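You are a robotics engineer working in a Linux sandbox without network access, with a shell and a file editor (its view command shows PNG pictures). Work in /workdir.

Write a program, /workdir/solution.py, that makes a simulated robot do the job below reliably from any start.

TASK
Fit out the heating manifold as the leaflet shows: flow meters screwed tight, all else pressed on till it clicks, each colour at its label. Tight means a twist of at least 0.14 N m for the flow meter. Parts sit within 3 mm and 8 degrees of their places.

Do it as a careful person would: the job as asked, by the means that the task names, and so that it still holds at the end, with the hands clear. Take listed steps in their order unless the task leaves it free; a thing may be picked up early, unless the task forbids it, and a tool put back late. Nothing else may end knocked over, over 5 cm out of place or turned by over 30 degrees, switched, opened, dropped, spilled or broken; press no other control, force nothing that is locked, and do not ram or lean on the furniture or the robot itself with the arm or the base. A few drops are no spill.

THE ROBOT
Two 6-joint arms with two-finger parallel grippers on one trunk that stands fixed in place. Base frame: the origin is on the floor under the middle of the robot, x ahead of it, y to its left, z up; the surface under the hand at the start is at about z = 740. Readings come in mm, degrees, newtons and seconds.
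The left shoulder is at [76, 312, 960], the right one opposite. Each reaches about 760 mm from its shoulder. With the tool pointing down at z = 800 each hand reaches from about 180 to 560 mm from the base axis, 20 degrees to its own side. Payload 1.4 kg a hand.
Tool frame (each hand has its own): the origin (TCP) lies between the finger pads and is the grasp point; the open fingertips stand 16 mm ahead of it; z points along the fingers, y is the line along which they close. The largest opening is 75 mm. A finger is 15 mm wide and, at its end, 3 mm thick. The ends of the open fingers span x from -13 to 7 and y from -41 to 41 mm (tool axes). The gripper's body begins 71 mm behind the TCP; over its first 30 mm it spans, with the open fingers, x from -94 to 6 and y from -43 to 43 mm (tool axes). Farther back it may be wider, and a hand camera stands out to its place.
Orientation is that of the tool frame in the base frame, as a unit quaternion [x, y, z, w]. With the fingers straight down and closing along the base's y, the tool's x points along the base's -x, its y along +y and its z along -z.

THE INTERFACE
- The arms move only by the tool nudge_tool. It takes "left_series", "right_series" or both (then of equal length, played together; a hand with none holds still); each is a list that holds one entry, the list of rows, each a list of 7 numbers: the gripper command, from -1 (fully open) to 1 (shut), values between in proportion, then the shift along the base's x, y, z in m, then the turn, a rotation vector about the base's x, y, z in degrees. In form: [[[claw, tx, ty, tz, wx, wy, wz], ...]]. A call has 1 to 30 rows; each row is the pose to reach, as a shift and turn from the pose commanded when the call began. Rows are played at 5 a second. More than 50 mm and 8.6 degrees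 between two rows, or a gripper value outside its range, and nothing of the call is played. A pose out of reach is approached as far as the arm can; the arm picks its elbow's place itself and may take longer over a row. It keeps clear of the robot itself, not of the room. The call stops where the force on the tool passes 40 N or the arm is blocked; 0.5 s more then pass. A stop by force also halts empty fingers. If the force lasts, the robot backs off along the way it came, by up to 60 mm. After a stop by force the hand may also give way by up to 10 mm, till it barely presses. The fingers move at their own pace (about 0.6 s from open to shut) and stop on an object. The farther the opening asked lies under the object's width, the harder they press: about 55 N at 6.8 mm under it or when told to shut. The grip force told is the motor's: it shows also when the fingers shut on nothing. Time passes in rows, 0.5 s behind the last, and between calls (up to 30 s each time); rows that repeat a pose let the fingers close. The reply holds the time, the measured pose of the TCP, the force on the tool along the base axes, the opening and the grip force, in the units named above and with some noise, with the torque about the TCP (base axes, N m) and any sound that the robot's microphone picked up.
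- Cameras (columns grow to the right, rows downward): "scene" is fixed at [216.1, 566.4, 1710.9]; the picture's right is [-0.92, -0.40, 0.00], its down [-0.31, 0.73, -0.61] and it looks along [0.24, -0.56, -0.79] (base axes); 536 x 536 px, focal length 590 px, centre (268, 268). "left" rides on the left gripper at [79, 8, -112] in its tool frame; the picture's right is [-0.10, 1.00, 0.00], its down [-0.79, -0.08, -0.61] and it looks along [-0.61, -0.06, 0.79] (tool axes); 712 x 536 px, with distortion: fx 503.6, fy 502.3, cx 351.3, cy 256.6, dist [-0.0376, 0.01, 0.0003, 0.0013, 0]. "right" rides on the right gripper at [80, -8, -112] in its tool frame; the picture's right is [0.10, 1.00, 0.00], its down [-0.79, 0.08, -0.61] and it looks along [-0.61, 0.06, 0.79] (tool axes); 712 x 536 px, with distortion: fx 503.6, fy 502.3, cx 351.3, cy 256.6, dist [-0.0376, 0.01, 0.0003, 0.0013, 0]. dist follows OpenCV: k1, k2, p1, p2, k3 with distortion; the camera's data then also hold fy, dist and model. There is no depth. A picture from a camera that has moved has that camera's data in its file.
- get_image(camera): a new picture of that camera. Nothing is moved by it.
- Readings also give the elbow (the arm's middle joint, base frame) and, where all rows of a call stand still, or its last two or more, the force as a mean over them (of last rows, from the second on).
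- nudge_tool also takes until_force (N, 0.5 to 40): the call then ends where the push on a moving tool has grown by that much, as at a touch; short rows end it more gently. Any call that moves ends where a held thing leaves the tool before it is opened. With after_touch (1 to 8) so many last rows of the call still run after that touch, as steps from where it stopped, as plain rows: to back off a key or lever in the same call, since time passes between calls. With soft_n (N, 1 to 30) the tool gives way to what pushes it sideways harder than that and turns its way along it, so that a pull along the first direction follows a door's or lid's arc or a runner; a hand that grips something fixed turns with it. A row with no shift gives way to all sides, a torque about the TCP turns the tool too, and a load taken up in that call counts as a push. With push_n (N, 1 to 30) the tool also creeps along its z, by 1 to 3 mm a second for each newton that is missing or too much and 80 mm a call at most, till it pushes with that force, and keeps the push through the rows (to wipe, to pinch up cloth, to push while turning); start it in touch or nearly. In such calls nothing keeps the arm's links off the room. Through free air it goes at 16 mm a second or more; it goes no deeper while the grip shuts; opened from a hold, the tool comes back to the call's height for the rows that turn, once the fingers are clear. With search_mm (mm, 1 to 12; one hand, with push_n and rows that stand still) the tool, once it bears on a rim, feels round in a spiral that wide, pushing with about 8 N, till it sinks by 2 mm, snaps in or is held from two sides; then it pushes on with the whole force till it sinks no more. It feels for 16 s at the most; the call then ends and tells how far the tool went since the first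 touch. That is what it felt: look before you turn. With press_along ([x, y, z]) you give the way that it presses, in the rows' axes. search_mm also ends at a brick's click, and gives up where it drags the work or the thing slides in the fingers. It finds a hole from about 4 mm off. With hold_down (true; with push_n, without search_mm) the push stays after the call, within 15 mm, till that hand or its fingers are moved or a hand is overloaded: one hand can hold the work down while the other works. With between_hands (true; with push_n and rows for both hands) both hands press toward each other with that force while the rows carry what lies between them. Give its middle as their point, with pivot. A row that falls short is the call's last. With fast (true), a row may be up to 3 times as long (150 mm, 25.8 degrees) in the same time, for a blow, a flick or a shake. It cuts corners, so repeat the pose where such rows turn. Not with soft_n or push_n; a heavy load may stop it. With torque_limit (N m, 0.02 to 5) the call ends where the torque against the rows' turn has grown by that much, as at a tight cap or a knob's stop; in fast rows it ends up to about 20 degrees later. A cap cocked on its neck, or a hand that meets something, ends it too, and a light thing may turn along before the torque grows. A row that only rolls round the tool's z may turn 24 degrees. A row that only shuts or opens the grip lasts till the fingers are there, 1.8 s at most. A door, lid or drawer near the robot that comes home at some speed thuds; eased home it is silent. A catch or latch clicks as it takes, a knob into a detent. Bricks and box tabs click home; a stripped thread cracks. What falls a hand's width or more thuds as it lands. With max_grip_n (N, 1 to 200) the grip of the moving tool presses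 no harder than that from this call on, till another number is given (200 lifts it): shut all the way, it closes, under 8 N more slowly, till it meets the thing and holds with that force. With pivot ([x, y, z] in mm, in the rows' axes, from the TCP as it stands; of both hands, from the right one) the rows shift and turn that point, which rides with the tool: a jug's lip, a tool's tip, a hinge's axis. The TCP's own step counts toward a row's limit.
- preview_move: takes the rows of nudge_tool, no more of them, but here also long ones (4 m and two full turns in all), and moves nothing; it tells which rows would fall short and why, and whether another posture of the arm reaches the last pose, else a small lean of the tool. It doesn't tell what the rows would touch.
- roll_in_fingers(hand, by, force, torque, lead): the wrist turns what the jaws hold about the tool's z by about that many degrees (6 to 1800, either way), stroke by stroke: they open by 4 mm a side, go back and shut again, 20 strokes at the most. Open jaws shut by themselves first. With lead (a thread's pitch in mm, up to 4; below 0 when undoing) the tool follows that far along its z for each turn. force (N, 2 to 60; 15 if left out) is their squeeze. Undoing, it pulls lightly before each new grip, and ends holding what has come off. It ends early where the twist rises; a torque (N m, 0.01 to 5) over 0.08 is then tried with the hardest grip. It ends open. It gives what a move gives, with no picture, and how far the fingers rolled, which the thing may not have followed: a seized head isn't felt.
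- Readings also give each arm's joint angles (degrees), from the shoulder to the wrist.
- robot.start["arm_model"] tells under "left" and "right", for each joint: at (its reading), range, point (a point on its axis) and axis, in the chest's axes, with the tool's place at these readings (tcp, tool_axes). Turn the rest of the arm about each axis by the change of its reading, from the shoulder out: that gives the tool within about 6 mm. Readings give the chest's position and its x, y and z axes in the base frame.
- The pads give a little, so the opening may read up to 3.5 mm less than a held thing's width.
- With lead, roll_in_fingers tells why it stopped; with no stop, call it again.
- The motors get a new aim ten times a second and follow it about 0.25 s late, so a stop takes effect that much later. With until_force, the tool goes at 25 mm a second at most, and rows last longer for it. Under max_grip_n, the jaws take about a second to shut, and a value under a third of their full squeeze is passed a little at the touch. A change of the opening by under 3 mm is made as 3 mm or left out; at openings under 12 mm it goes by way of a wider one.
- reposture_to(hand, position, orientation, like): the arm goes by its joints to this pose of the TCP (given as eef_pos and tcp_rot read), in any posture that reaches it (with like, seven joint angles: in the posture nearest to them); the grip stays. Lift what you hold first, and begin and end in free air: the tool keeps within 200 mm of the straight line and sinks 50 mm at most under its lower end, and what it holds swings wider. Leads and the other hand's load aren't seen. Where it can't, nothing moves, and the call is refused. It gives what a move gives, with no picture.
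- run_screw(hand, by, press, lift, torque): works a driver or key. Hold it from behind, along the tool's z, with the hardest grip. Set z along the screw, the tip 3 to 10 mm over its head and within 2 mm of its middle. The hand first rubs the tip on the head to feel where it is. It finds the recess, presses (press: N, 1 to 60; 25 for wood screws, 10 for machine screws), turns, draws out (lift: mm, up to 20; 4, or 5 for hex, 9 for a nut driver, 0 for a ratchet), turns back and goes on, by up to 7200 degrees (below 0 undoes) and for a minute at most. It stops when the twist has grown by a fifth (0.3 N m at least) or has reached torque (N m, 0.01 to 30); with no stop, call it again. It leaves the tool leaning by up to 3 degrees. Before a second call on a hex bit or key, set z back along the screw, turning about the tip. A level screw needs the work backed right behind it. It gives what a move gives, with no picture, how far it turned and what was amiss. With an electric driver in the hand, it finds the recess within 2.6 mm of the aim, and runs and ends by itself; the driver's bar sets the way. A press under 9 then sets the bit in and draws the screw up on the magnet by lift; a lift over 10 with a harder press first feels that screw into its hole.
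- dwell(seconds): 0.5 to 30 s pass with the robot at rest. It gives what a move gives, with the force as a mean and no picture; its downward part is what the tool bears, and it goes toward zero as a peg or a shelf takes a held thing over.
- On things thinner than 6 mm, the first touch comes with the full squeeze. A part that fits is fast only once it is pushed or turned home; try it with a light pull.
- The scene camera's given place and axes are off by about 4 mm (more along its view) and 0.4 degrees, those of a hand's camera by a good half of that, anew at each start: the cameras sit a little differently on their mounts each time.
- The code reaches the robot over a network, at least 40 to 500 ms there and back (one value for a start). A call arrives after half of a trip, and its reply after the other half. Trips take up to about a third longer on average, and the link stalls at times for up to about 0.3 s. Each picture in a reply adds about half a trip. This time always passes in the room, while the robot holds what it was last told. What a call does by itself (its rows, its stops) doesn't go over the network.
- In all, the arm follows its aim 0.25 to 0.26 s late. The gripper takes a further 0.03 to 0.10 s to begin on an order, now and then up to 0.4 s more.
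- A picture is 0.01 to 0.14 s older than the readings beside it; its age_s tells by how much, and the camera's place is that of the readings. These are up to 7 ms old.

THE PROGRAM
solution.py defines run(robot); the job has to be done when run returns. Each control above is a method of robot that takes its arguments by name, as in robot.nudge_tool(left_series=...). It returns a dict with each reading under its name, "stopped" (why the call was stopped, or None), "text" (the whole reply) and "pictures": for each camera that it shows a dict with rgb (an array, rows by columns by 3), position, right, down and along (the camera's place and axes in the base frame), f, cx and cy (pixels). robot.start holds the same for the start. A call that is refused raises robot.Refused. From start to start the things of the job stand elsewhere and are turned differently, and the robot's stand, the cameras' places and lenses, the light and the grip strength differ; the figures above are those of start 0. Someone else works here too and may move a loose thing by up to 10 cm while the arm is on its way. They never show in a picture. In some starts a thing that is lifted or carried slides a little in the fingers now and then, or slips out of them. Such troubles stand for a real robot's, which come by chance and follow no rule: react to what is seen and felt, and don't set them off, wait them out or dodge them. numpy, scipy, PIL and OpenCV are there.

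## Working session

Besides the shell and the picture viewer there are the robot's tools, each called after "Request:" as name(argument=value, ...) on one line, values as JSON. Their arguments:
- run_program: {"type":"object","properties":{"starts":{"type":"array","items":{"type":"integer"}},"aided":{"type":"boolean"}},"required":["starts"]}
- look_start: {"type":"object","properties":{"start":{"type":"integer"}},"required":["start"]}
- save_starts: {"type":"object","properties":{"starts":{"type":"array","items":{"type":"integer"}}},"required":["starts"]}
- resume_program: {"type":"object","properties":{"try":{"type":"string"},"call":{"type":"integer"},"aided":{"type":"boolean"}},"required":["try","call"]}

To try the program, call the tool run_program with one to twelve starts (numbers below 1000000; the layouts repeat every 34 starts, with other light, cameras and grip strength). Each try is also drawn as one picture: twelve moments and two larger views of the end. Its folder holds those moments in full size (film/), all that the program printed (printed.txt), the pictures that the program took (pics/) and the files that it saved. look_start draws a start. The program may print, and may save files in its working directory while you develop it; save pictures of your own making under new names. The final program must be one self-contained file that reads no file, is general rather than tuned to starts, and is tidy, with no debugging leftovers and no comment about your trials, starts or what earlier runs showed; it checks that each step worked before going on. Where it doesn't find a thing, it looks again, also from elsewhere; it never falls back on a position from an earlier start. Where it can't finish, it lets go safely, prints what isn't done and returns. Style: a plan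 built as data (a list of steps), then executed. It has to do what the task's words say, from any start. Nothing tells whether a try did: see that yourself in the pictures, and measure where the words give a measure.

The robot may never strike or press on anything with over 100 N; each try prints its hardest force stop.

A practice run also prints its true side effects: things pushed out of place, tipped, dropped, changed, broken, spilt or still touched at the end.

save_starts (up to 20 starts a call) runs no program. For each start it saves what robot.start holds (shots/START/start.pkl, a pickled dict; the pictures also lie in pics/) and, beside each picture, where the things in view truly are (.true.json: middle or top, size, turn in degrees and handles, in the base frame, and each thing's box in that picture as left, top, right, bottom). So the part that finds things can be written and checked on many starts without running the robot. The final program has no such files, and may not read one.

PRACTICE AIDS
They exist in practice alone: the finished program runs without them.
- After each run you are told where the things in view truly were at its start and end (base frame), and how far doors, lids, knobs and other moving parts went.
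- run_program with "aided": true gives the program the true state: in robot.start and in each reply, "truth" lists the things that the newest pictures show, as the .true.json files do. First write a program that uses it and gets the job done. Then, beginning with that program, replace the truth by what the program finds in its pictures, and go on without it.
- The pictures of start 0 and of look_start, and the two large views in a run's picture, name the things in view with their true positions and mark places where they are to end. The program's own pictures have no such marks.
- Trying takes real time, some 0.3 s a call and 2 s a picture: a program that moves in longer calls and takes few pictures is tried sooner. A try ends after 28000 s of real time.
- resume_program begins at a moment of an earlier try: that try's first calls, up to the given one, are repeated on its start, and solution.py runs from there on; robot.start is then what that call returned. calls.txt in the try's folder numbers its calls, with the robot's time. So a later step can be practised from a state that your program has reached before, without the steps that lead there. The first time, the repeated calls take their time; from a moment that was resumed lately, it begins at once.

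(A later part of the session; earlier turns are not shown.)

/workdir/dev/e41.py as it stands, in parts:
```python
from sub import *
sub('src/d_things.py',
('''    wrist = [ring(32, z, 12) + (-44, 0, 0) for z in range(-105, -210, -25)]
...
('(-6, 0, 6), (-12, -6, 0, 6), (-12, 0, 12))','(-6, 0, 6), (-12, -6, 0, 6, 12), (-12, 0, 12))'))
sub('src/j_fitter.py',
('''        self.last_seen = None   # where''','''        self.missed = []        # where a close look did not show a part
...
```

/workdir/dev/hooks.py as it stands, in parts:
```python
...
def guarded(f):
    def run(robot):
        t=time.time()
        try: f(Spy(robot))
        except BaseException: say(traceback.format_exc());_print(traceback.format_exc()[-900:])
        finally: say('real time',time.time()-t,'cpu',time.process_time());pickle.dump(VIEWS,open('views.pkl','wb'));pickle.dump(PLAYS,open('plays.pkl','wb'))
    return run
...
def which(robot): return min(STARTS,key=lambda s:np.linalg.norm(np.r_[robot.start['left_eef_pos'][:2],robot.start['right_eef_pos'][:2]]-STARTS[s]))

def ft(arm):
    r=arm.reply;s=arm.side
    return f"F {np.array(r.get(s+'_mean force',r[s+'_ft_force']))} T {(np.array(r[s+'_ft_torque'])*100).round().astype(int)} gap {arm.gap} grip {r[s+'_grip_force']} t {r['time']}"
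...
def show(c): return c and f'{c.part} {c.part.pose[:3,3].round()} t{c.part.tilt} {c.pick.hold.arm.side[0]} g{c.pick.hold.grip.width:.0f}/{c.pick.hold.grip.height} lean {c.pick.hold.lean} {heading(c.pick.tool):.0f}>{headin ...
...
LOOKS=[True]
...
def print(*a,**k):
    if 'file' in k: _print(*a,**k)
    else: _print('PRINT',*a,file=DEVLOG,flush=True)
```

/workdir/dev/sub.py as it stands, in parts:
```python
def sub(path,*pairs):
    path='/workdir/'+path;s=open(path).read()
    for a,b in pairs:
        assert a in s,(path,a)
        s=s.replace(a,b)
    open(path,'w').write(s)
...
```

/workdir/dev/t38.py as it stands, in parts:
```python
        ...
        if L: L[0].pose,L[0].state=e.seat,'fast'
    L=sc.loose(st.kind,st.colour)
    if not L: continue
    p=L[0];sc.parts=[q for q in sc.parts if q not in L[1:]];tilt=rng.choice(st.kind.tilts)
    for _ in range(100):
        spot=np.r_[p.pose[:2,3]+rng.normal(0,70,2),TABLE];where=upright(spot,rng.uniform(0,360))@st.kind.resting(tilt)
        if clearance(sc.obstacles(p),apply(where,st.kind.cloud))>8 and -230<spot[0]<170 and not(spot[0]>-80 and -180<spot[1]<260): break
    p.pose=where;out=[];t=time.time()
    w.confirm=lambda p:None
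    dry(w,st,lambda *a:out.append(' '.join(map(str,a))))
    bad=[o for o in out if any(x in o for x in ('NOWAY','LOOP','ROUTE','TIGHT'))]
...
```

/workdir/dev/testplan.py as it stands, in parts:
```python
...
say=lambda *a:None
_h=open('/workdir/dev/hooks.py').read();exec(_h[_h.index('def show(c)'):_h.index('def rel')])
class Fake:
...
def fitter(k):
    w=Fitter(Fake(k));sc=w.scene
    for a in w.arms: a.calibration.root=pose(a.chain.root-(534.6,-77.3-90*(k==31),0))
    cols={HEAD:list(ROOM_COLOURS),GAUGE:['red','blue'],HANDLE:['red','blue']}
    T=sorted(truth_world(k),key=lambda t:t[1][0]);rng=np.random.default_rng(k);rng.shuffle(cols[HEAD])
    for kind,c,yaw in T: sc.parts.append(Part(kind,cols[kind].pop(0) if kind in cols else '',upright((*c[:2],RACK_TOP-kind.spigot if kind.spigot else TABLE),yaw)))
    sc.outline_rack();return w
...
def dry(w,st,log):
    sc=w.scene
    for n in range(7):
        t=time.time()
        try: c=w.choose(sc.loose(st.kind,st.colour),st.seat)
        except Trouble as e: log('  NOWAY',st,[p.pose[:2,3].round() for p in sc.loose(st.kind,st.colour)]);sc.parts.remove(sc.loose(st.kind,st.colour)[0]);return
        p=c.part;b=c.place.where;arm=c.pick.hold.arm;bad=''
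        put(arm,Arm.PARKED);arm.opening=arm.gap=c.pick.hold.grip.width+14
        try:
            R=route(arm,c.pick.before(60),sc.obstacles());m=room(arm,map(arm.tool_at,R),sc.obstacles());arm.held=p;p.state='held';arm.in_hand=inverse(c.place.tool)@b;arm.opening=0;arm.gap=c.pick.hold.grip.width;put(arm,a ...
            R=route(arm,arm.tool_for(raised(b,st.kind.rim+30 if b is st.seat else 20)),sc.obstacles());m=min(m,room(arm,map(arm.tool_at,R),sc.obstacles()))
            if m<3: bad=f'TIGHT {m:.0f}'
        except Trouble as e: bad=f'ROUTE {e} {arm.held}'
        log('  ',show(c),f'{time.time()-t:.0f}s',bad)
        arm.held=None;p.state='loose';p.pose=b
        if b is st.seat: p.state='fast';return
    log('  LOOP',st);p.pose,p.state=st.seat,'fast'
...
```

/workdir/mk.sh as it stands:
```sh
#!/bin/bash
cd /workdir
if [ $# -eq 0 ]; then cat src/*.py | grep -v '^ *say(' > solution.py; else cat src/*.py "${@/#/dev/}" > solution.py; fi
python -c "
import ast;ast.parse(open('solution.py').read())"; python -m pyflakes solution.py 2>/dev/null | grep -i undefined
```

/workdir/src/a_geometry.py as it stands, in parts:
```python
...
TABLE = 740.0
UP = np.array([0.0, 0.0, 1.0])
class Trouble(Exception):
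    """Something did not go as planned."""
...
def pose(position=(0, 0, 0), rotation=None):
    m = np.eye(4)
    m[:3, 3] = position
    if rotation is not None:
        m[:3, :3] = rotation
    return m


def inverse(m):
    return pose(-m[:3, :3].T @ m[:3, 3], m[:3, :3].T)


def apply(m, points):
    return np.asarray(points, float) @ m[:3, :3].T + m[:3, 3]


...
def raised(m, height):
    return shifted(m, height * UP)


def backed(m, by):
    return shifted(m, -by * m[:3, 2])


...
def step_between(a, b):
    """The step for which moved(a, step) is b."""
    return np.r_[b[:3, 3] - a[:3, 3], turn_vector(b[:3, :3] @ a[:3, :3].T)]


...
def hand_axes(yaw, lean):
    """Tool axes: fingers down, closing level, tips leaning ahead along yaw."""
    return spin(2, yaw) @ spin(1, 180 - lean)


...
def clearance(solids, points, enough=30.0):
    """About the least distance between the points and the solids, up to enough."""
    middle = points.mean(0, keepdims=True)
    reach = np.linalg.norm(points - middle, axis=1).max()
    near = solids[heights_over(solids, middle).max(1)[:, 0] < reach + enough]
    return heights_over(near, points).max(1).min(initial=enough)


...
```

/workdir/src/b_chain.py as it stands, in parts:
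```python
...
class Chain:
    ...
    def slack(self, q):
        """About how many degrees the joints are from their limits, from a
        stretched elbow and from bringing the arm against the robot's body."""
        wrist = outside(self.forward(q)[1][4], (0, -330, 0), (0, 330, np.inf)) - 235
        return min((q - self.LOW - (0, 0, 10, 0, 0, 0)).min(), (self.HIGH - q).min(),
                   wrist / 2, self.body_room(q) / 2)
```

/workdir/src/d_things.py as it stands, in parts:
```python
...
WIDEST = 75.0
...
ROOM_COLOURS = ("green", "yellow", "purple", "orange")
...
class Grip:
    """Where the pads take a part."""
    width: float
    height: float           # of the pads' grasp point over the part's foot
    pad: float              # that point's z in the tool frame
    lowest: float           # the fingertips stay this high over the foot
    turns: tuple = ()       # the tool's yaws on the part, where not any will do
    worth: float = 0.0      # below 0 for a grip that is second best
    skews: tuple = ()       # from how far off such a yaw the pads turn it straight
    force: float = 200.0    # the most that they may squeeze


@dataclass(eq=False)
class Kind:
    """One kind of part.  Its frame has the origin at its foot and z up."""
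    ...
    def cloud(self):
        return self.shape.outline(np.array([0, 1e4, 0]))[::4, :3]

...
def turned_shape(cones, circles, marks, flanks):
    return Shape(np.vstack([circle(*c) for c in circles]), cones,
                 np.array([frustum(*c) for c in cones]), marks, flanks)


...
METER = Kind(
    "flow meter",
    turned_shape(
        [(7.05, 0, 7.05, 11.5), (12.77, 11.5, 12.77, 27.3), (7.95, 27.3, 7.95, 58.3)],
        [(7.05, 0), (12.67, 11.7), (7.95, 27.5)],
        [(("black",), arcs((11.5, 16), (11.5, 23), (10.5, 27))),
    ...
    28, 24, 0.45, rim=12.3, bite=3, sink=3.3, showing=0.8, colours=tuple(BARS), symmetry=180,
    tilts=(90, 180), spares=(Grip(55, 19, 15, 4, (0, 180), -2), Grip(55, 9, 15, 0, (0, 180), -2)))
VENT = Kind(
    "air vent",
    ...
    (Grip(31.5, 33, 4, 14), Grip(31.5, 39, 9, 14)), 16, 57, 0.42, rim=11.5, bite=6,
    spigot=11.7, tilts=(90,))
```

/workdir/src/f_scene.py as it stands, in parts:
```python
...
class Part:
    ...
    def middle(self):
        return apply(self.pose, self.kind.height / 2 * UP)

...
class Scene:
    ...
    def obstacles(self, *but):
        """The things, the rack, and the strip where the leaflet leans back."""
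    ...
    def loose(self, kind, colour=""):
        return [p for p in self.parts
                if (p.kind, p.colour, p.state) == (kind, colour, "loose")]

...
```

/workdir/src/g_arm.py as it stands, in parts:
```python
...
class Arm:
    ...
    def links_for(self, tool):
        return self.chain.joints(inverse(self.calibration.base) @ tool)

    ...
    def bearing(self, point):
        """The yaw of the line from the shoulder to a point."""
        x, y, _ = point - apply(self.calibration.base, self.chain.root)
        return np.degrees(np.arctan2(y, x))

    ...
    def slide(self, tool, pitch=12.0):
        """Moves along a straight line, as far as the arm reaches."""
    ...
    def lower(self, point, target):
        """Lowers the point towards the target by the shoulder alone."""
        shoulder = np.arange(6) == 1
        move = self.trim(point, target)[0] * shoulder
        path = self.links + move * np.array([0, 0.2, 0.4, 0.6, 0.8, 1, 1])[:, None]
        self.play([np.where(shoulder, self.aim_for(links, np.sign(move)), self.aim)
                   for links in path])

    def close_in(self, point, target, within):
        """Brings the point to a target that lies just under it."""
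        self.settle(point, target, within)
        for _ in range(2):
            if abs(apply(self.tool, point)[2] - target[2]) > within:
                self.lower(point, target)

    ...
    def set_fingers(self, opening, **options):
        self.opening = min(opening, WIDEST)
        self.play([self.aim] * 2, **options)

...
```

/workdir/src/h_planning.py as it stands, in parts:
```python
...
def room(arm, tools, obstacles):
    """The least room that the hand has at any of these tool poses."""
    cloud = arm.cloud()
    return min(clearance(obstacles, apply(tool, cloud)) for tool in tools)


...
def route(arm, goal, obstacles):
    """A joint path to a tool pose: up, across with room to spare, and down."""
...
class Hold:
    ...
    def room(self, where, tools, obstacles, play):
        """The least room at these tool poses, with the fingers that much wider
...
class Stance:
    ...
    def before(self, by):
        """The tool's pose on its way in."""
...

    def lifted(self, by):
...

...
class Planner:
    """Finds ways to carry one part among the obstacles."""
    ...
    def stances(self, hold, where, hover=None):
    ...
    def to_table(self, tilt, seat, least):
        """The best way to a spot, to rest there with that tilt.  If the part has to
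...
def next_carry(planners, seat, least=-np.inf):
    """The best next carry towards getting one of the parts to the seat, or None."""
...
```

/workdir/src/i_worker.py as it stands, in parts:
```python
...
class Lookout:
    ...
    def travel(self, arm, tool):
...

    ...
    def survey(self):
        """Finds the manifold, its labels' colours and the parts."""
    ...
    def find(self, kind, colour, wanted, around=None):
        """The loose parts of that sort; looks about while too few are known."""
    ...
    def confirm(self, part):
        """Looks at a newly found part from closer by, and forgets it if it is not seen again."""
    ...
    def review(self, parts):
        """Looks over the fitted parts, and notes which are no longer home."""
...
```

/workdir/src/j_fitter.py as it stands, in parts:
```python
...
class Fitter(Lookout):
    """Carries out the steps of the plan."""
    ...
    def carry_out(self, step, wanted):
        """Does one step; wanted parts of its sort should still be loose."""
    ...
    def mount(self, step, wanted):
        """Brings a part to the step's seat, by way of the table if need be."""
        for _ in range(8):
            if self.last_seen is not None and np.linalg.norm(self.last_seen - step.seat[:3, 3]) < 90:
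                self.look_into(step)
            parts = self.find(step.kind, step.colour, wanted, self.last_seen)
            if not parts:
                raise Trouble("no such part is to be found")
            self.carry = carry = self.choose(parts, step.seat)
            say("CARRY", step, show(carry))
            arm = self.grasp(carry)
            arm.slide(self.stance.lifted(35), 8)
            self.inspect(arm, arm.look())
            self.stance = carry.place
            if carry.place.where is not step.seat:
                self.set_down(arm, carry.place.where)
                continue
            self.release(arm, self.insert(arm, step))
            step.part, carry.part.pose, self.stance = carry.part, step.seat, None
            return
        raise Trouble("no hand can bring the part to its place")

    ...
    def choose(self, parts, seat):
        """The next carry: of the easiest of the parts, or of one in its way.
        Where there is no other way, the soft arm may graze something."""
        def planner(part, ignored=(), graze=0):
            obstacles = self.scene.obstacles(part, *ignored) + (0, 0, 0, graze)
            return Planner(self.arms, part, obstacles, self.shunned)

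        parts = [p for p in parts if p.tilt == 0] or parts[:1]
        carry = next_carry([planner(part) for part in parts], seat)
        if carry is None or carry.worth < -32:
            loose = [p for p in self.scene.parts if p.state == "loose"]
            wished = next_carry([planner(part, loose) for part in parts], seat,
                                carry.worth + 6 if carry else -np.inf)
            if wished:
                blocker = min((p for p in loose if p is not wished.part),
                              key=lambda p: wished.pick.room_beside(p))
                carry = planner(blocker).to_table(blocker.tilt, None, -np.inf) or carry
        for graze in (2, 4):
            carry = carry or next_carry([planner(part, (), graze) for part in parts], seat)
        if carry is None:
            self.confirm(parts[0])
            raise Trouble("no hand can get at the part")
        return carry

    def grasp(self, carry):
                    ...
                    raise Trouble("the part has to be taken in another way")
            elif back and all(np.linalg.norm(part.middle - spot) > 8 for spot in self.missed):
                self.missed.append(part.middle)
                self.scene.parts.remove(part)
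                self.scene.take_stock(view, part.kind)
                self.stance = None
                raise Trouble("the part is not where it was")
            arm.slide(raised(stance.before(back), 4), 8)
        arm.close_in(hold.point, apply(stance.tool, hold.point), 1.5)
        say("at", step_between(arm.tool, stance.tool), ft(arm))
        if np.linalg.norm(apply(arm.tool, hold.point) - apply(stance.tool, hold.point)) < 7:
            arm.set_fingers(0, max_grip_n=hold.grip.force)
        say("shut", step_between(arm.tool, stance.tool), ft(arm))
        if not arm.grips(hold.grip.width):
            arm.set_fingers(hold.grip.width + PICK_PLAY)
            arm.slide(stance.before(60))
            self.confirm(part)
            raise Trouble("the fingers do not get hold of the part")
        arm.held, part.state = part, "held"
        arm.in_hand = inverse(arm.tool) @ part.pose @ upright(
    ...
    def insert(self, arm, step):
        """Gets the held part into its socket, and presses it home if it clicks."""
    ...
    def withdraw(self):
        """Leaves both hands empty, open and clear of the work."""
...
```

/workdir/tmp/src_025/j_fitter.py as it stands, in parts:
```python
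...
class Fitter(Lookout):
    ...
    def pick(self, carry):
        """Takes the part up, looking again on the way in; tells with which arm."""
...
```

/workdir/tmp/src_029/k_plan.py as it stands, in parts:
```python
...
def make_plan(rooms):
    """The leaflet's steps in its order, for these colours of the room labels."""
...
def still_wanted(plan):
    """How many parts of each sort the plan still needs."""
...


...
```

View /workdir/tmp/a.png

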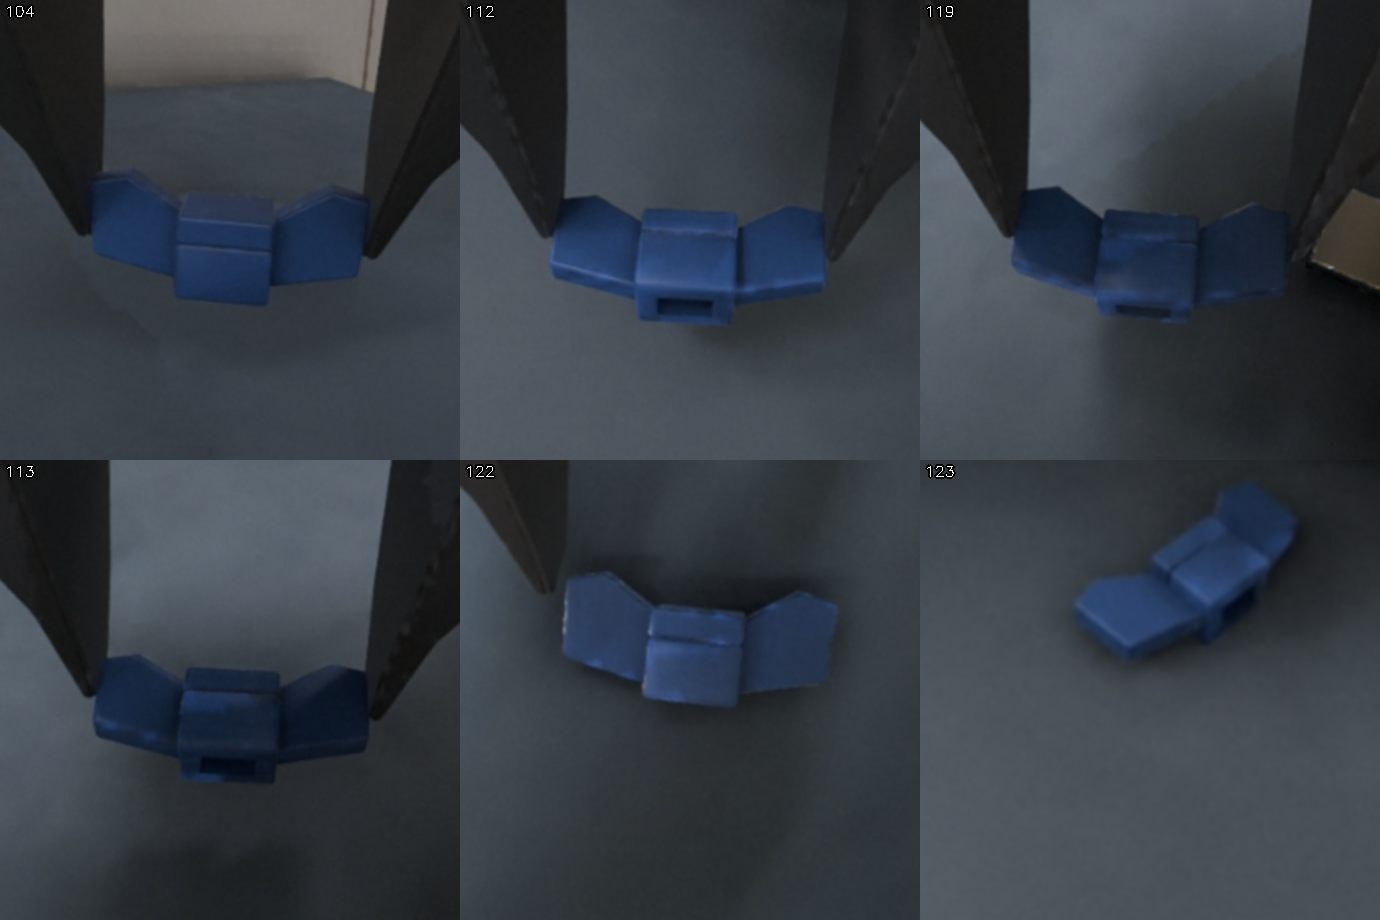

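```bash
cd /workdir/dev; cp -r ../src ../tmp/src_031; cat > e43.py <<'EOF'
from sub import *
sub('src/d_things.py',
('''    force: float = 200.0    # the most that they may squeeze
''','''    force: float = 200.0    # the most that they may squeeze
    dip: float = 0.0        # how much lower they feel for the table before they shut
'''),
('''    tilts=(90, 180), spares=(Grip(55, 19, 15, 4, (0, 180), -2), Grip(55, 9, 15, 0, (0, 180), -2)))
''','''    tilts=(90, 180), spares=(Grip(55, 19, 15, 4, (0, 180), -2, dip=6),
                             Grip(55, 9, 15, 0, (0, 180), -2, dip=6)))
'''),
('''    spigot=11.7, tilts=(90,))
''','''    spigot=11.7, tilts=(90,))
# Any part, however it lies, as the wide open fingers can pinch it.
LUMP = Kind("lump", turned_shape([(30, 0, 30, 40)], [(30, 0)], [], []),
            (Grip(61, 10, 10, 2.5, force=25),), 30, 40, 1, rim=0, bite=0)
'''))
sub('src/j_fitter.py',
('''            self.carry = carry = self.choose(parts, step.seat)
            say("CARRY", step, show(carry))
''','''            self.carry = carry = self.choose(parts, step.seat)
            say("CARRY", step, show(carry))
            if carry is None:
                self.clear_out(parts[0])
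                continue
'''),
('''        for graze in (2, 4):
            carry = carry or next_carry([planner(part, (), graze) for part in parts], seat)
        if carry is None:
            self.confirm(parts[0])
            raise Trouble("no hand can get at the part")
        return carry
''','''        for graze in (2, 4) if parts[0].tilt == 0 else ():
            carry = carry or next_carry([planner(part, (), graze) for part in parts], seat)
        return carry

    def clear_out(self, part):
        """Pinches a part that no hold suits anyhow, and leaves it on open table."""
        self.confirm(part)
        if part not in self.scene.parts:
            return
        level = max(TABLE, apply(part.pose, part.kind.cloud)[:, 2].min())
        lump = Part(LUMP, "", pose((*part.middle[:2], level)))
        carries = (Planner(self.arms, lump, self.scene.obstacles(part) + (0, 0, 0, graze),
                           self.shunned).to_table(0, None, -np.inf) for graze in (0, 2, 4))
        carry = next(filter(None, carries), None)
        say("CARRY LUMP", show(carry))
        if carry is None:
            raise Trouble("no hand can get at the part")
        self.stance, hold = carry.pick, carry.pick.hold
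        arm, arm.opening = hold.arm, WIDEST
        self.travel(arm, carry.pick.before(60))
        arm.slide(raised(carry.pick.tool, 4), 8)
        arm.close_in(hold.point, apply(carry.pick.tool, hold.point), 1.5)
        arm.set_fingers(0, max_grip_n=hold.grip.force)
        say("shut", step_between(arm.tool, carry.pick.tool), ft(arm))
        self.scene.parts.remove(part)
        self.last_seen = part.middle
        arm.slide(carry.pick.lifted(35), 8)
        if arm.gap > 4:
            self.travel(arm, raised(carry.place.tool, 20))
            arm.slide(raised(carry.place.tool, 2), 5)
            self.last_seen = carry.place.where[:3, 3]
        arm.set_fingers(WIDEST)
        arm.slide(backed(arm.tool, 55), 7)
'''),
('''        if np.linalg.norm(apply(arm.tool, hold.point) - apply(stance.tool, hold.point)) < 7:
            arm.set_fingers''','''        if np.linalg.norm(apply(arm.tool, hold.point) - target) < 7:
            if hold.grip.dip:
                arm.lower(hold.point, target - hold.grip.dip * UP)
            arm.set_fingers'''),
('''        arm.close_in(hold.point, apply(stance.tool, hold.point), 1.5)
        say("at"''','''        target = apply(stance.tool, hold.point)
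        arm.close_in(hold.point, target, 1.5)
        say("at"'''))
EOF
python e43.py; python - <<'EOF'
import sys;sys.path.insert(0,'/workdir/dev')
from sub import *
sub('dev/testplan.py',("""        try: c=w.choose(sc.loose(st.kind,st.colour),st.seat)
        except Trouble as e: log('  NOWAY',st,[p.pose[:2,3].round() for p in sc.loose(st.kind,st.colour)]);sc.parts.remove(sc.loose(st.kind,st.colour)[0]);return
""","""        L=sc.loose(st.kind,st.colour)
        if not L: return
        c=w.choose(L,st.seat)
        if c is None:
            p=L[0];lump=Part(LUMP,'',pose((*p.middle[:2],max(TABLE,apply(p.pose,p.kind.cloud)[:,2].min()))))
            c=next(filter(None,(Planner(w.arms,lump,sc.obstacles(p)+(0,0,0,g)).to_table(0,None,-np.inf) for g in (0,2,4))),None)
            if c is None: log('  NOWAY',st,p.middle.round());sc.parts.remove(p);return
            log('  LUMP',show(c),f'{time.time()-t:.0f}s');p.pose=c.place.where@inverse(lump.pose)@p.pose;continue
"""))
EOF
cat > t41.py <<'EOF'
from testplan import *
w=fitter(22);sc=w.scene;P=make_plan(ROOM_COLOURS)
for e in P[:14]:
    L=sc.loose(e.kind,e.colour)
    if L: L[0].pose,L[0].state=e.seat,'fast'
sc.parts=[p for p in sc.parts if p.state=='fast'];O=sc.obstacles()
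xs=[-340,-310,-280,-250,-110,-95,-80,-70,-20,40,100,130,160,190,230]
print('     ',*[f'{x:4d}' for x in xs])
for y in (480,400,290,265,200,100,0,-100,-185,-200,-230,-300,-420,-500):
    row=[]
    for x in xs:
        if clearance(O,np.array([[x,y,745.],[x,y,770.]]))<0: row.append('   .');continue
        lump=Part(LUMP,'',pose((x,y,TABLE)));pl=Planner(w.arms,lump,O+(0,0,0,2))
        S=sorted((s for h in pl.holds for s in pl.stances(h,lump.pose)),key=lambda s:-s.promise);s=next((s for s in S if s.worth>-np.inf),None)
        row.append(f'{s.worth:4.0f}' if s else '   X')
    print(f'{y:5d}',*row,flush=True)
EOF
OMP_NUM_THREADS=1 timeout 550 python t41.py
```

```text
      -340 -310 -280 -250 -110  -95  -80  -70  -20   40  100  130  160  190  230
  480    X    X   -2   -1   -1   -1   -1   -1   -1   -2   -4   -5   -6   -8    X
  400    X    X   -5   -1    .    .    .    .    .    .   -7   -5   -6  -12    X
  290    X  -10   -4   -1    X    X    X    X    X  -13  -15   -5   -6  -13    .
  265    X  -10   -4   -1   -9  -10  -10   -8  -17   -9  -23  -15   -6  -12    .
  200    X  -10   -4   -1   -7  -12  -15  -11    X    X    X  -25  -10    X    .
  100    X  -12   -5   -1  -13  -13   -9    X    X    X    X    X    X    X    .
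    0    X  -11   -4   -1  -13  -12  -11    X    X    X    X    X    X    X    .
 -100    X  -10   -4   -1  -12  -11   -7    X    X    X    X  -25  -18    X    .
 -185    X  -11   -4   -1   -9   -3   -3   -9    X  -13  -19  -13   -6  -10    .
 -200    X  -13   -5   -1   -5   -9   -3   -4  -15  -13  -10  -13   -7  -10    .
 -230    X    X   -5   -2   -9  -11  -11  -12   -8  -13   -8   -5   -6  -10    .
 -300    X    X   -4   -1   -1   -1   -1   -1   -1   -2   -4   -5   -6  -11    X
 -420   -3   -1   -1   -1   -1   -1   -1   -1   -1   -3   -5   -6   -7  -17    X
 -500   -1   -1   -1   -1   -1   -1   -1   -1   -2   -4   -6   -7  -16    X    X
```

```bash
cd /workdir/dev; cat > exp17.py <<'EOF'

LOOKS[0]=False
DROPS=[];RNG=[None];_insert=Fitter.insert
def insert(s,arm,step):
    if not DROPS: return _insert(s,arm,step)
    mode=DROPS.pop();rng=RNG[0];O=s.scene.obstacles();sg=1 if arm.side=='left' else -1;lean0=s.carry.place.hold.lean
    for _ in range(3000):
        spot={'m':(rng.uniform(-125,-92),rng.uniform(-170,240)),'r':(rng.uniform(-280,-230),rng.uniform(-200,300)),'f':(rng.uniform(-200,120),sg*rng.uniform(220,430))}[mode]
        lean=lean0+rng.choice([-1,1])*rng.uniform(40,60)
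        if not -15<lean<75: continue
        tool=pose((*spot,TABLE+rng.uniform(45,75)),hand_axes(arm.bearing(np.r_[spot,0])+rng.uniform(-70,70),lean));l=arm.links_for(tool)
        if l is None or arm.chain.slack(l)<8 or room(arm,[tool,raised(tool,30)],O)<10 or apply(tool,arm.cloud())[:,2].min()<TABLE+12: continue
        try: route(arm,tool,O)
        except Trouble: continue
        s.travel(arm,tool);arm.set_fingers(arm.grip.width+10);arm.slide(raised(arm.tool,40));arm.set_fingers(0);say('TROUBLE DROPPED',mode,arm.held,tool[:3,3].round());raise Trouble('dropped')
    return _insert(s,arm,step)
Fitter.insert=insert
def main(robot):
    k=which(robot);w=Fitter(robot);w.survey();rng=RNG[0]=np.random.default_rng(k+SEED);plan=make_plan(w.scene.rooms)
    for sort,count in still_wanted(plan).items(): w.find(*sort,count)
    for i in STEPS:
        st=plan[i];DROPS[:]=list(rng.choice(list('mmrff'),NDROP))
        try: w.carry_out(st,still_wanted(plan)[st.kind,st.colour]);say('DONE',st)
        except Trouble as e: say('TROUBLE',e)
    w.review([s.part for s in plan if s.done and s.kind is not METER]);w.withdraw()
SEED=200;STEPS=[12,14,13,15,9,16];NDROP=2;CAP=1300
_choose=Fitter.choose
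def choose(s,parts,seat): return _choose(s,[p for p in parts if p.tilt] or parts,seat)
Fitter.choose=choose
run=guarded(main)
EOF
cd ..; ./mk.sh hooks.py exp17.py
```

```text
(no output)
```

Request:
run_program(starts=[192,141,145,147])

```text
start 192: the program ran to its end; ended at 3486 s after 1179 calls; force stops 0; side effects: none; picture: runs/032_start192/film.png
truly, at the start (base frame, mm): flow meter middle [416.0, 242.0, 777.0], turned -85.0 degrees; flow meter middle [477.0, 248.0, 777.0], turned -85.0 degrees; flow meter middle [539.0, 253.0, 777.0], turned -85.0 degrees; flow meter middle [601.0, 259.0, 777.0], turned -85.0 degrees; lock collar middle [386.0, -203.0, 750.0], turned -54.0 degrees; lock collar middle [554.0, -301.0, 750.0], turned -90.0 degrees; valve head middle [569.0, -366.0, 766.0], turned -114.0 degrees; valve head middle [428.0, -401.0, 766.0], turned -121.0 degrees; valve head middle [729.0, -375.0, 766.0], turned -69.0 degrees; valve head middle [501.0, -383.0, 766.0], turned -84.0 degrees; pipe thermometer middle [410.0, 302.0, 759.0], turned -85.0 degrees; pipe thermometer middle [472.0, 307.0, 759.0], turned -85.0 degrees; wing handle middle [520.0, -503.0, 752.0], turned -102.0 degrees; wing handle middle [646.0, -475.0, 752.0], turned -123.0 degrees; air vent middle [534.0, 313.0, 775.0], turned -85.0 degrees; air vent middle [596.0, 319.0, 775.0], turned -85.0 degrees
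truly, at the end (base frame, mm): flow meter middle [416.0, 242.0, 777.0], turned -85.0 degrees; flow meter middle [477.0, 248.0, 777.0], turned -85.0 degrees; flow meter middle [539.0, 253.0, 777.0], turned -85.0 degrees; flow meter middle [601.0, 259.0, 777.0], turned -85.0 degrees; lock collar middle [386.0, -203.0, 750.0], turned -54.0 degrees; lock collar middle [450.0, -303.0, 750.0], turned -96.0 degrees; lock collar middle [554.0, -301.0, 750.0], turned -90.0 degrees; lock collar middle [673.0, -229.0, 750.0], turned -100.0 degrees; valve head middle [569.0, -366.0, 766.0], turned -114.0 degrees; valve head middle [428.0, -401.0, 766.0], turned -121.0 degrees; valve head middle [729.0, -375.0, 766.0], turned -69.0 degrees; valve head middle [501.0, -383.0, 766.0], turned -84.0 degrees; pipe thermometer middle [382.0, -8.0, 752.0], turned -120.0 degrees; wing handle middle [520.0, -503.0, 752.0], turned -102.0 degrees; wing handle middle [352.0, 92.0, 747.0], turned 134.0 degrees; air vent middle [534.0, 313.0, 775.0], turned -85.0 degrees
 ~~~~~~~~~~^^^^^^^^^^^^^^
  File "solution.py", line 1896, in mount
    arm = self.grasp(carry)
  File "solution.py", line 1979, in grasp
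    self.travel(arm, stance.before(60))
    ~~~~~~~~~~~^^^^^^^^^^^^^^^^^^^^^^^^
  File "solution.py", line 1708, in travel
    arm.follow(route(arm, tool, self.scene.obstacles()))
               ~~~~~^^^^^^^^^^^^^^^^^^^^^^^^^^^^^^^^^^^
  File "solution.py", line 1414, in route
    rise = [arm.links] + [arm.links_for(t) for t in ladder(arm, arm.tool, obstacles)[1:]]
                                                    ~~~~~~^^^^^^^^^^^^^^^^^^^^^^^^^^
  File "solution.py", line 1396, in ladder
    rung = max(options + [arm.swung(rungs[-1], 16)], key=worth)
                          ~~~~~~~~~^^^^^^^^^^^^^^^
  File "solution.py", line 1192, in swung
    links[1] += by / self.slopes(links)[2, 1]
    ~~~~~^^^
TypeError: 'NoneType' object is not subscriptable

start 141: the program ran to its end; ended at 3542 s after 1301 calls; force stops 1, the hardest at 40 N; side effects: none; picture: runs/032_start141/film.png
truly, at the start (base frame, mm): flow meter middle [456.0, 254.0, 777.0], turned -74.0 degrees; flow meter middle [516.0, 270.0, 777.0], turned -74.0 degrees; flow meter middle [575.0, 287.0, 777.0], turned -74.0 degrees; flow meter middle [635.0, 304.0, 777.0], turned -74.0 degrees; lock collar middle [378.0, -285.0, 750.0], turned -81.0 degrees; lock collar middle [483.0, -297.0, 750.0], turned -103.0 degrees; lock collar middle [559.0, -314.0, 750.0], turned -85.0 degrees; lock collar middle [670.0, -298.0, 750.0], turned -98.0 degrees; valve head middle [565.0, -397.0, 766.0], turned -76.0 degrees; valve head middle [302.0, -303.0, 766.0], turned -69.0 degrees; valve head middle [687.0, -391.0, 766.0], turned -82.0 degrees; valve head middle [414.0, -387.0, 766.0], turned -73.0 degrees; pipe thermometer middle [440.0, 311.0, 759.0], turned -74.0 degrees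; pipe thermometer middle [500.0, 328.0, 759.0], turned -74.0 degrees; wing handle middle [410.0, -504.0, 752.0], turned -57.0 degrees; wing handle middle [496.0, -373.0, 752.0], turned -79.0 degrees
truly, at the end (base frame, mm): flow meter middle [456.0, 253.0, 777.0], turned -74.0 degrees; flow meter middle [516.0, 270.0, 777.0], turned -74.0 degrees; lock collar middle [378.0, -285.0, 750.0], turned -81.0 degrees; lock collar middle [483.0, -297.0, 750.0], turned -103.0 degrees; lock collar middle [534.0, -309.0, 750.0], turned -76.0 degrees; lock collar middle [670.0, -298.0, 750.0], turned -98.0 degrees; valve head middle [565.0, -397.0, 766.0], turned -76.0 degrees; valve head middle [585.0, -50.0, 864.0], turned 25.0 degrees; valve head middle [687.0, -391.0, 766.0], turned -82.0 degrees; valve head middle [414.0, -387.0, 766.0], turned -72.0 degrees; pipe thermometer middle [485.0, 65.0, 817.0], turned -91.0 degrees; pipe thermometer middle [585.0, 65.0, 853.0], turned -89.0 degrees; wing handle middle [485.0, 125.0, 818.0], turned 90.0 degrees; wing handle middle [585.0, 125.0, 854.0], turned -90.0 degrees; air vent middle [583.0, -330.0, 756.0], turned -69.0 degrees; air vent middle [585.0, -215.0, 869.0], turned 17.0 degrees
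line 1800, in review
    view = self.look_at(arm, part.middle, swing, 20, 250)
  File "solution.py", line 1715, in look_at
    self.travel(arm, tool)
    ~~~~~~~~~~~^^^^^^^^^^^
  File "solution.py", line 1707, in travel
    arm.anchor()
    ~~~~~~~~~~^^
  File "solution.py", line 1253, in anchor
    self.read(self.robot.reposture_to(
              ~~~~~~~~~~~~~~~~~~~~~~~^
        hand=self.side, position=tool[:3, 3].tolist(),
        ^^^^^^^^^^^^^^^^^^^^^^^^^^^^^^^^^^^^^^^^^^^^^^
        orientation=Rotation.from_matrix(tool[:3, :3]).as_quat().tolist(),
        ^^^^^^^^^^^^^^^^^^^^^^^^^^^^^^^^^^^^^^^^^^^^^^^^^^^^^^^^^^^^^^^^^^
        like=list(self.reply[f"{self.side}_joint angles"])))
        ^^^^^^^^^^^^^^^^^^^^^^^^^^^^^^^^^^^^^^^^^^^^^^^^^^^
  File "solution.py", line 2238, in f
    if NCALL[0]>CAP: raise SystemExit('cap')
                     ^^^^^^^^^^^^^^^^^^^^^^^
SystemExit: cap

start 145: the program ran to its end; ended at 4194 s after 1301 calls; force stops 0; side effects: none; picture: runs/032_start145/film.png
truly, at the start (base frame, mm): flow meter middle [493.0, 294.0, 777.0], turned -98.0 degrees; flow meter middle [554.0, 285.0, 777.0], turned -98.0 degrees; flow meter middle [615.0, 276.0, 777.0], turned -98.0 degrees; flow meter middle [677.0, 268.0, 777.0], turned -98.0 degrees; lock collar middle [401.0, -231.0, 750.0], turned -88.0 degrees; lock collar middle [442.0, -308.0, 750.0], turned -113.0 degrees; lock collar middle [514.0, -294.0, 750.0], turned -69.0 degrees; lock collar middle [635.0, -291.0, 750.0], turned -100.0 degrees; valve head middle [560.0, -362.0, 766.0], turned -86.0 degrees; valve head middle [324.0, -271.0, 766.0], turned -112.0 degrees; valve head middle [630.0, -394.0, 766.0], turned -87.0 degrees; valve head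 middle [479.0, -396.0, 766.0], turned -114.0 degrees; pipe thermometer middle [501.0, 353.0, 759.0], turned -98.0 degrees; pipe thermometer middle [563.0, 344.0, 759.0], turned -98.0 degrees; wing handle middle [422.0, -379.0, 752.0], turned -80.0 degrees; wing handle middle [654.0, -483.0, 752.0], turned -126.0 degrees
truly, at the end (base frame, mm): flow meter middle [493.0, 294.0, 777.0], turned -98.0 degrees; flow meter middle [554.0, 285.0, 777.0], turned -98.0 degrees; flow meter middle [615.0, 276.0, 777.0], turned -98.0 degrees; flow meter middle [677.0, 268.0, 777.0], turned -98.0 degrees; lock collar middle [401.0, -231.0, 750.0], turned -88.0 degrees; lock collar middle [442.0, -308.0, 750.0], turned -113.0 degrees; lock collar middle [514.0, -294.0, 750.0], turned -69.0 degrees; lock collar middle [635.0, -291.0, 750.0], turned -100.0 degrees; valve head middle [560.0, -362.0, 766.0], turned -86.0 degrees; valve head middle [324.0, -271.0, 766.0], turned -112.0 degrees; valve head middle [630.0, -394.0, 766.0], turned -87.0 degrees; valve head middle [479.0, -396.0, 766.0], turned -114.0 degrees; pipe thermometer middle [501.0, 353.0, 759.0], turned -98.0 degrees; pipe thermometer middle [309.0, -10.0, 752.0], turned 156.0 degrees; wing handle middle [422.0, -379.0, 752.0], turned -80.0 degrees; wing handle middle [421.0, -121.0, 747.0], turned -71.0 degrees

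    self.travel(arm, stance.before(60))
    ~~~~~~~~~~~^^^^^^^^^^^^^^^^^^^^^^^^
  File "solution.py", line 1708, in travel
    arm.follow(route(arm, tool, self.scene.obstacles()))
    ~~~~~~~~~~^^^^^^^^^^^^^^^^^^^^^^^^^^^^^^^^^^^^^^^^^^
  File "solution.py", line 1267, in follow
    stopped = self.play(aims + aims[-1:] * rest)
  File "solution.py", line 2272, in play
    r=_play(s,aims,**k);rec.update(q=s.q.copy(),links=s.links,stop=r,F=s.reply[s.side+'_ft_force'],T=s.reply[s.side+'_ft_torque'],time=s.reply['time']);PLAYS.append(rec);return r
  File "solution.py", line 1240, in play
    self.read(self.robot.nudge_tool(**{f"{self.side}_series": series}, **options))
              ~~~~~~~~~~~~~~~~~~~~~^^^^^^^^^^^^^^^^^^^^^^^^^^^^^^^^^^^^^^^^^^^^^^
  File "solution.py", line 2238, in f
    if NCALL[0]>CAP: raise SystemExit('cap')
                     ^^^^^^^^^^^^^^^^^^^^^^^
SystemExit: cap

start 147: the program ran to its end; ended at 3657 s after 1301 calls; force stops 0; side effects: none; picture: runs/032_start147/film.png
truly, at the start (base frame, mm): flow meter middle [401.0, 224.0, 777.0], turned -69.0 degrees; flow meter middle [458.0, 246.0, 777.0], turned -69.0 degrees; flow meter middle [516.0, 269.0, 777.0], turned -69.0 degrees; flow meter middle [574.0, 291.0, 777.0], turned -69.0 degrees; lock collar middle [394.0, -329.0, 750.0], turned -105.0 degrees; lock collar middle [497.0, -342.0, 750.0], turned -114.0 degrees; lock collar middle [500.0, -281.0, 750.0], turned -87.0 degrees; lock collar middle [566.0, -298.0, 750.0], turned -84.0 degrees; valve head middle [565.0, -396.0, 766.0], turned -96.0 degrees; valve head middle [356.0, -259.0, 766.0], turned -118.0 degrees; valve head middle [693.0, -371.0, 766.0], turned -77.0 degrees; valve head middle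 [412.0, -401.0, 766.0], turned -114.0 degrees; pipe thermometer middle [379.0, 280.0, 759.0], turned -69.0 degrees; pipe thermometer middle [437.0, 302.0, 759.0], turned -69.0 degrees; wing handle middle [460.0, -502.0, 752.0], turned -100.0 degrees; wing handle middle [639.0, -434.0, 752.0], turned -81.0 degrees
truly, at the end (base frame, mm): flow meter middle [401.0, 224.0, 777.0], turned -69.0 degrees; flow meter middle [458.0, 246.0, 777.0], turned -69.0 degrees; flow meter middle [516.0, 269.0, 777.0], turned -69.0 degrees; flow meter middle [574.0, 291.0, 777.0], turned -69.0 degrees; lock collar middle [394.0, -329.0, 750.0], turned -105.0 degrees; lock collar middle [497.0, -342.0, 750.0], turned -114.0 degrees; lock collar middle [500.0, -281.0, 750.0], turned -87.0 degrees; lock collar middle [566.0, -298.0, 750.0], turned -84.0 degrees; valve head middle [565.0, -396.0, 766.0], turned -96.0 degrees; valve head middle [356.0, -259.0, 766.0], turned -118.0 degrees; valve head middle [693.0, -371.0, 766.0], turned -77.0 degrees; valve head middle [412.0, -401.0, 766.0], turned -114.0 degrees; pipe thermometer middle [383.0, -3.0, 752.0], turned -97.0 degrees; pipe thermometer middle [254.0, 209.0, 752.0], turned -178.0 degrees; wing handle middle [460.0, -502.0, 752.0], turned -100.0 degrees; wing handle middle [585.0, 125.0, 854.0], turned 90.0 degrees
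25, in main
    try: w.carry_out(st,still_wanted(plan)[st.kind,st.colour]);say('DONE',st)
         ~~~~~~~~~~~^^^^^^^^^^^^^^^^^^^^^^^^^^^^^^^^^^^^^^^^^^
  File "solution.py", line 1860, in carry_out
    self.mount(step, wanted)
    ~~~~~~~~~~^^^^^^^^^^^^^^
  File "solution.py", line 1896, in mount
    arm = self.grasp(carry)
  File "solution.py", line 1981, in grasp
    view = arm.look()
  File "solution.py", line 2246, in look
    v=_look(s);p=dict(s.robot.pic);p['rgb']=cv2.imencode('.jpg',p['rgb'],[1,96,cv2.IMWRITE_JPEG_SAMPLING_FACTOR,cv2.IMWRITE_JPEG_SAMPLING_FACTOR_444])[1]
  File "solution.py", line 1364, in look
    picture = self.robot.get_image(camera=self.side)["pictures"][self.side]
              ~~~~~~~~~~~~~~~~~~~~^^^^^^^^^^^^^^^^^^
  File "solution.py", line 2238, in f
    if NCALL[0]>CAP: raise SystemExit('cap')
                     ^^^^^^^^^^^^^^^^^^^^^^^
SystemExit: cap
```

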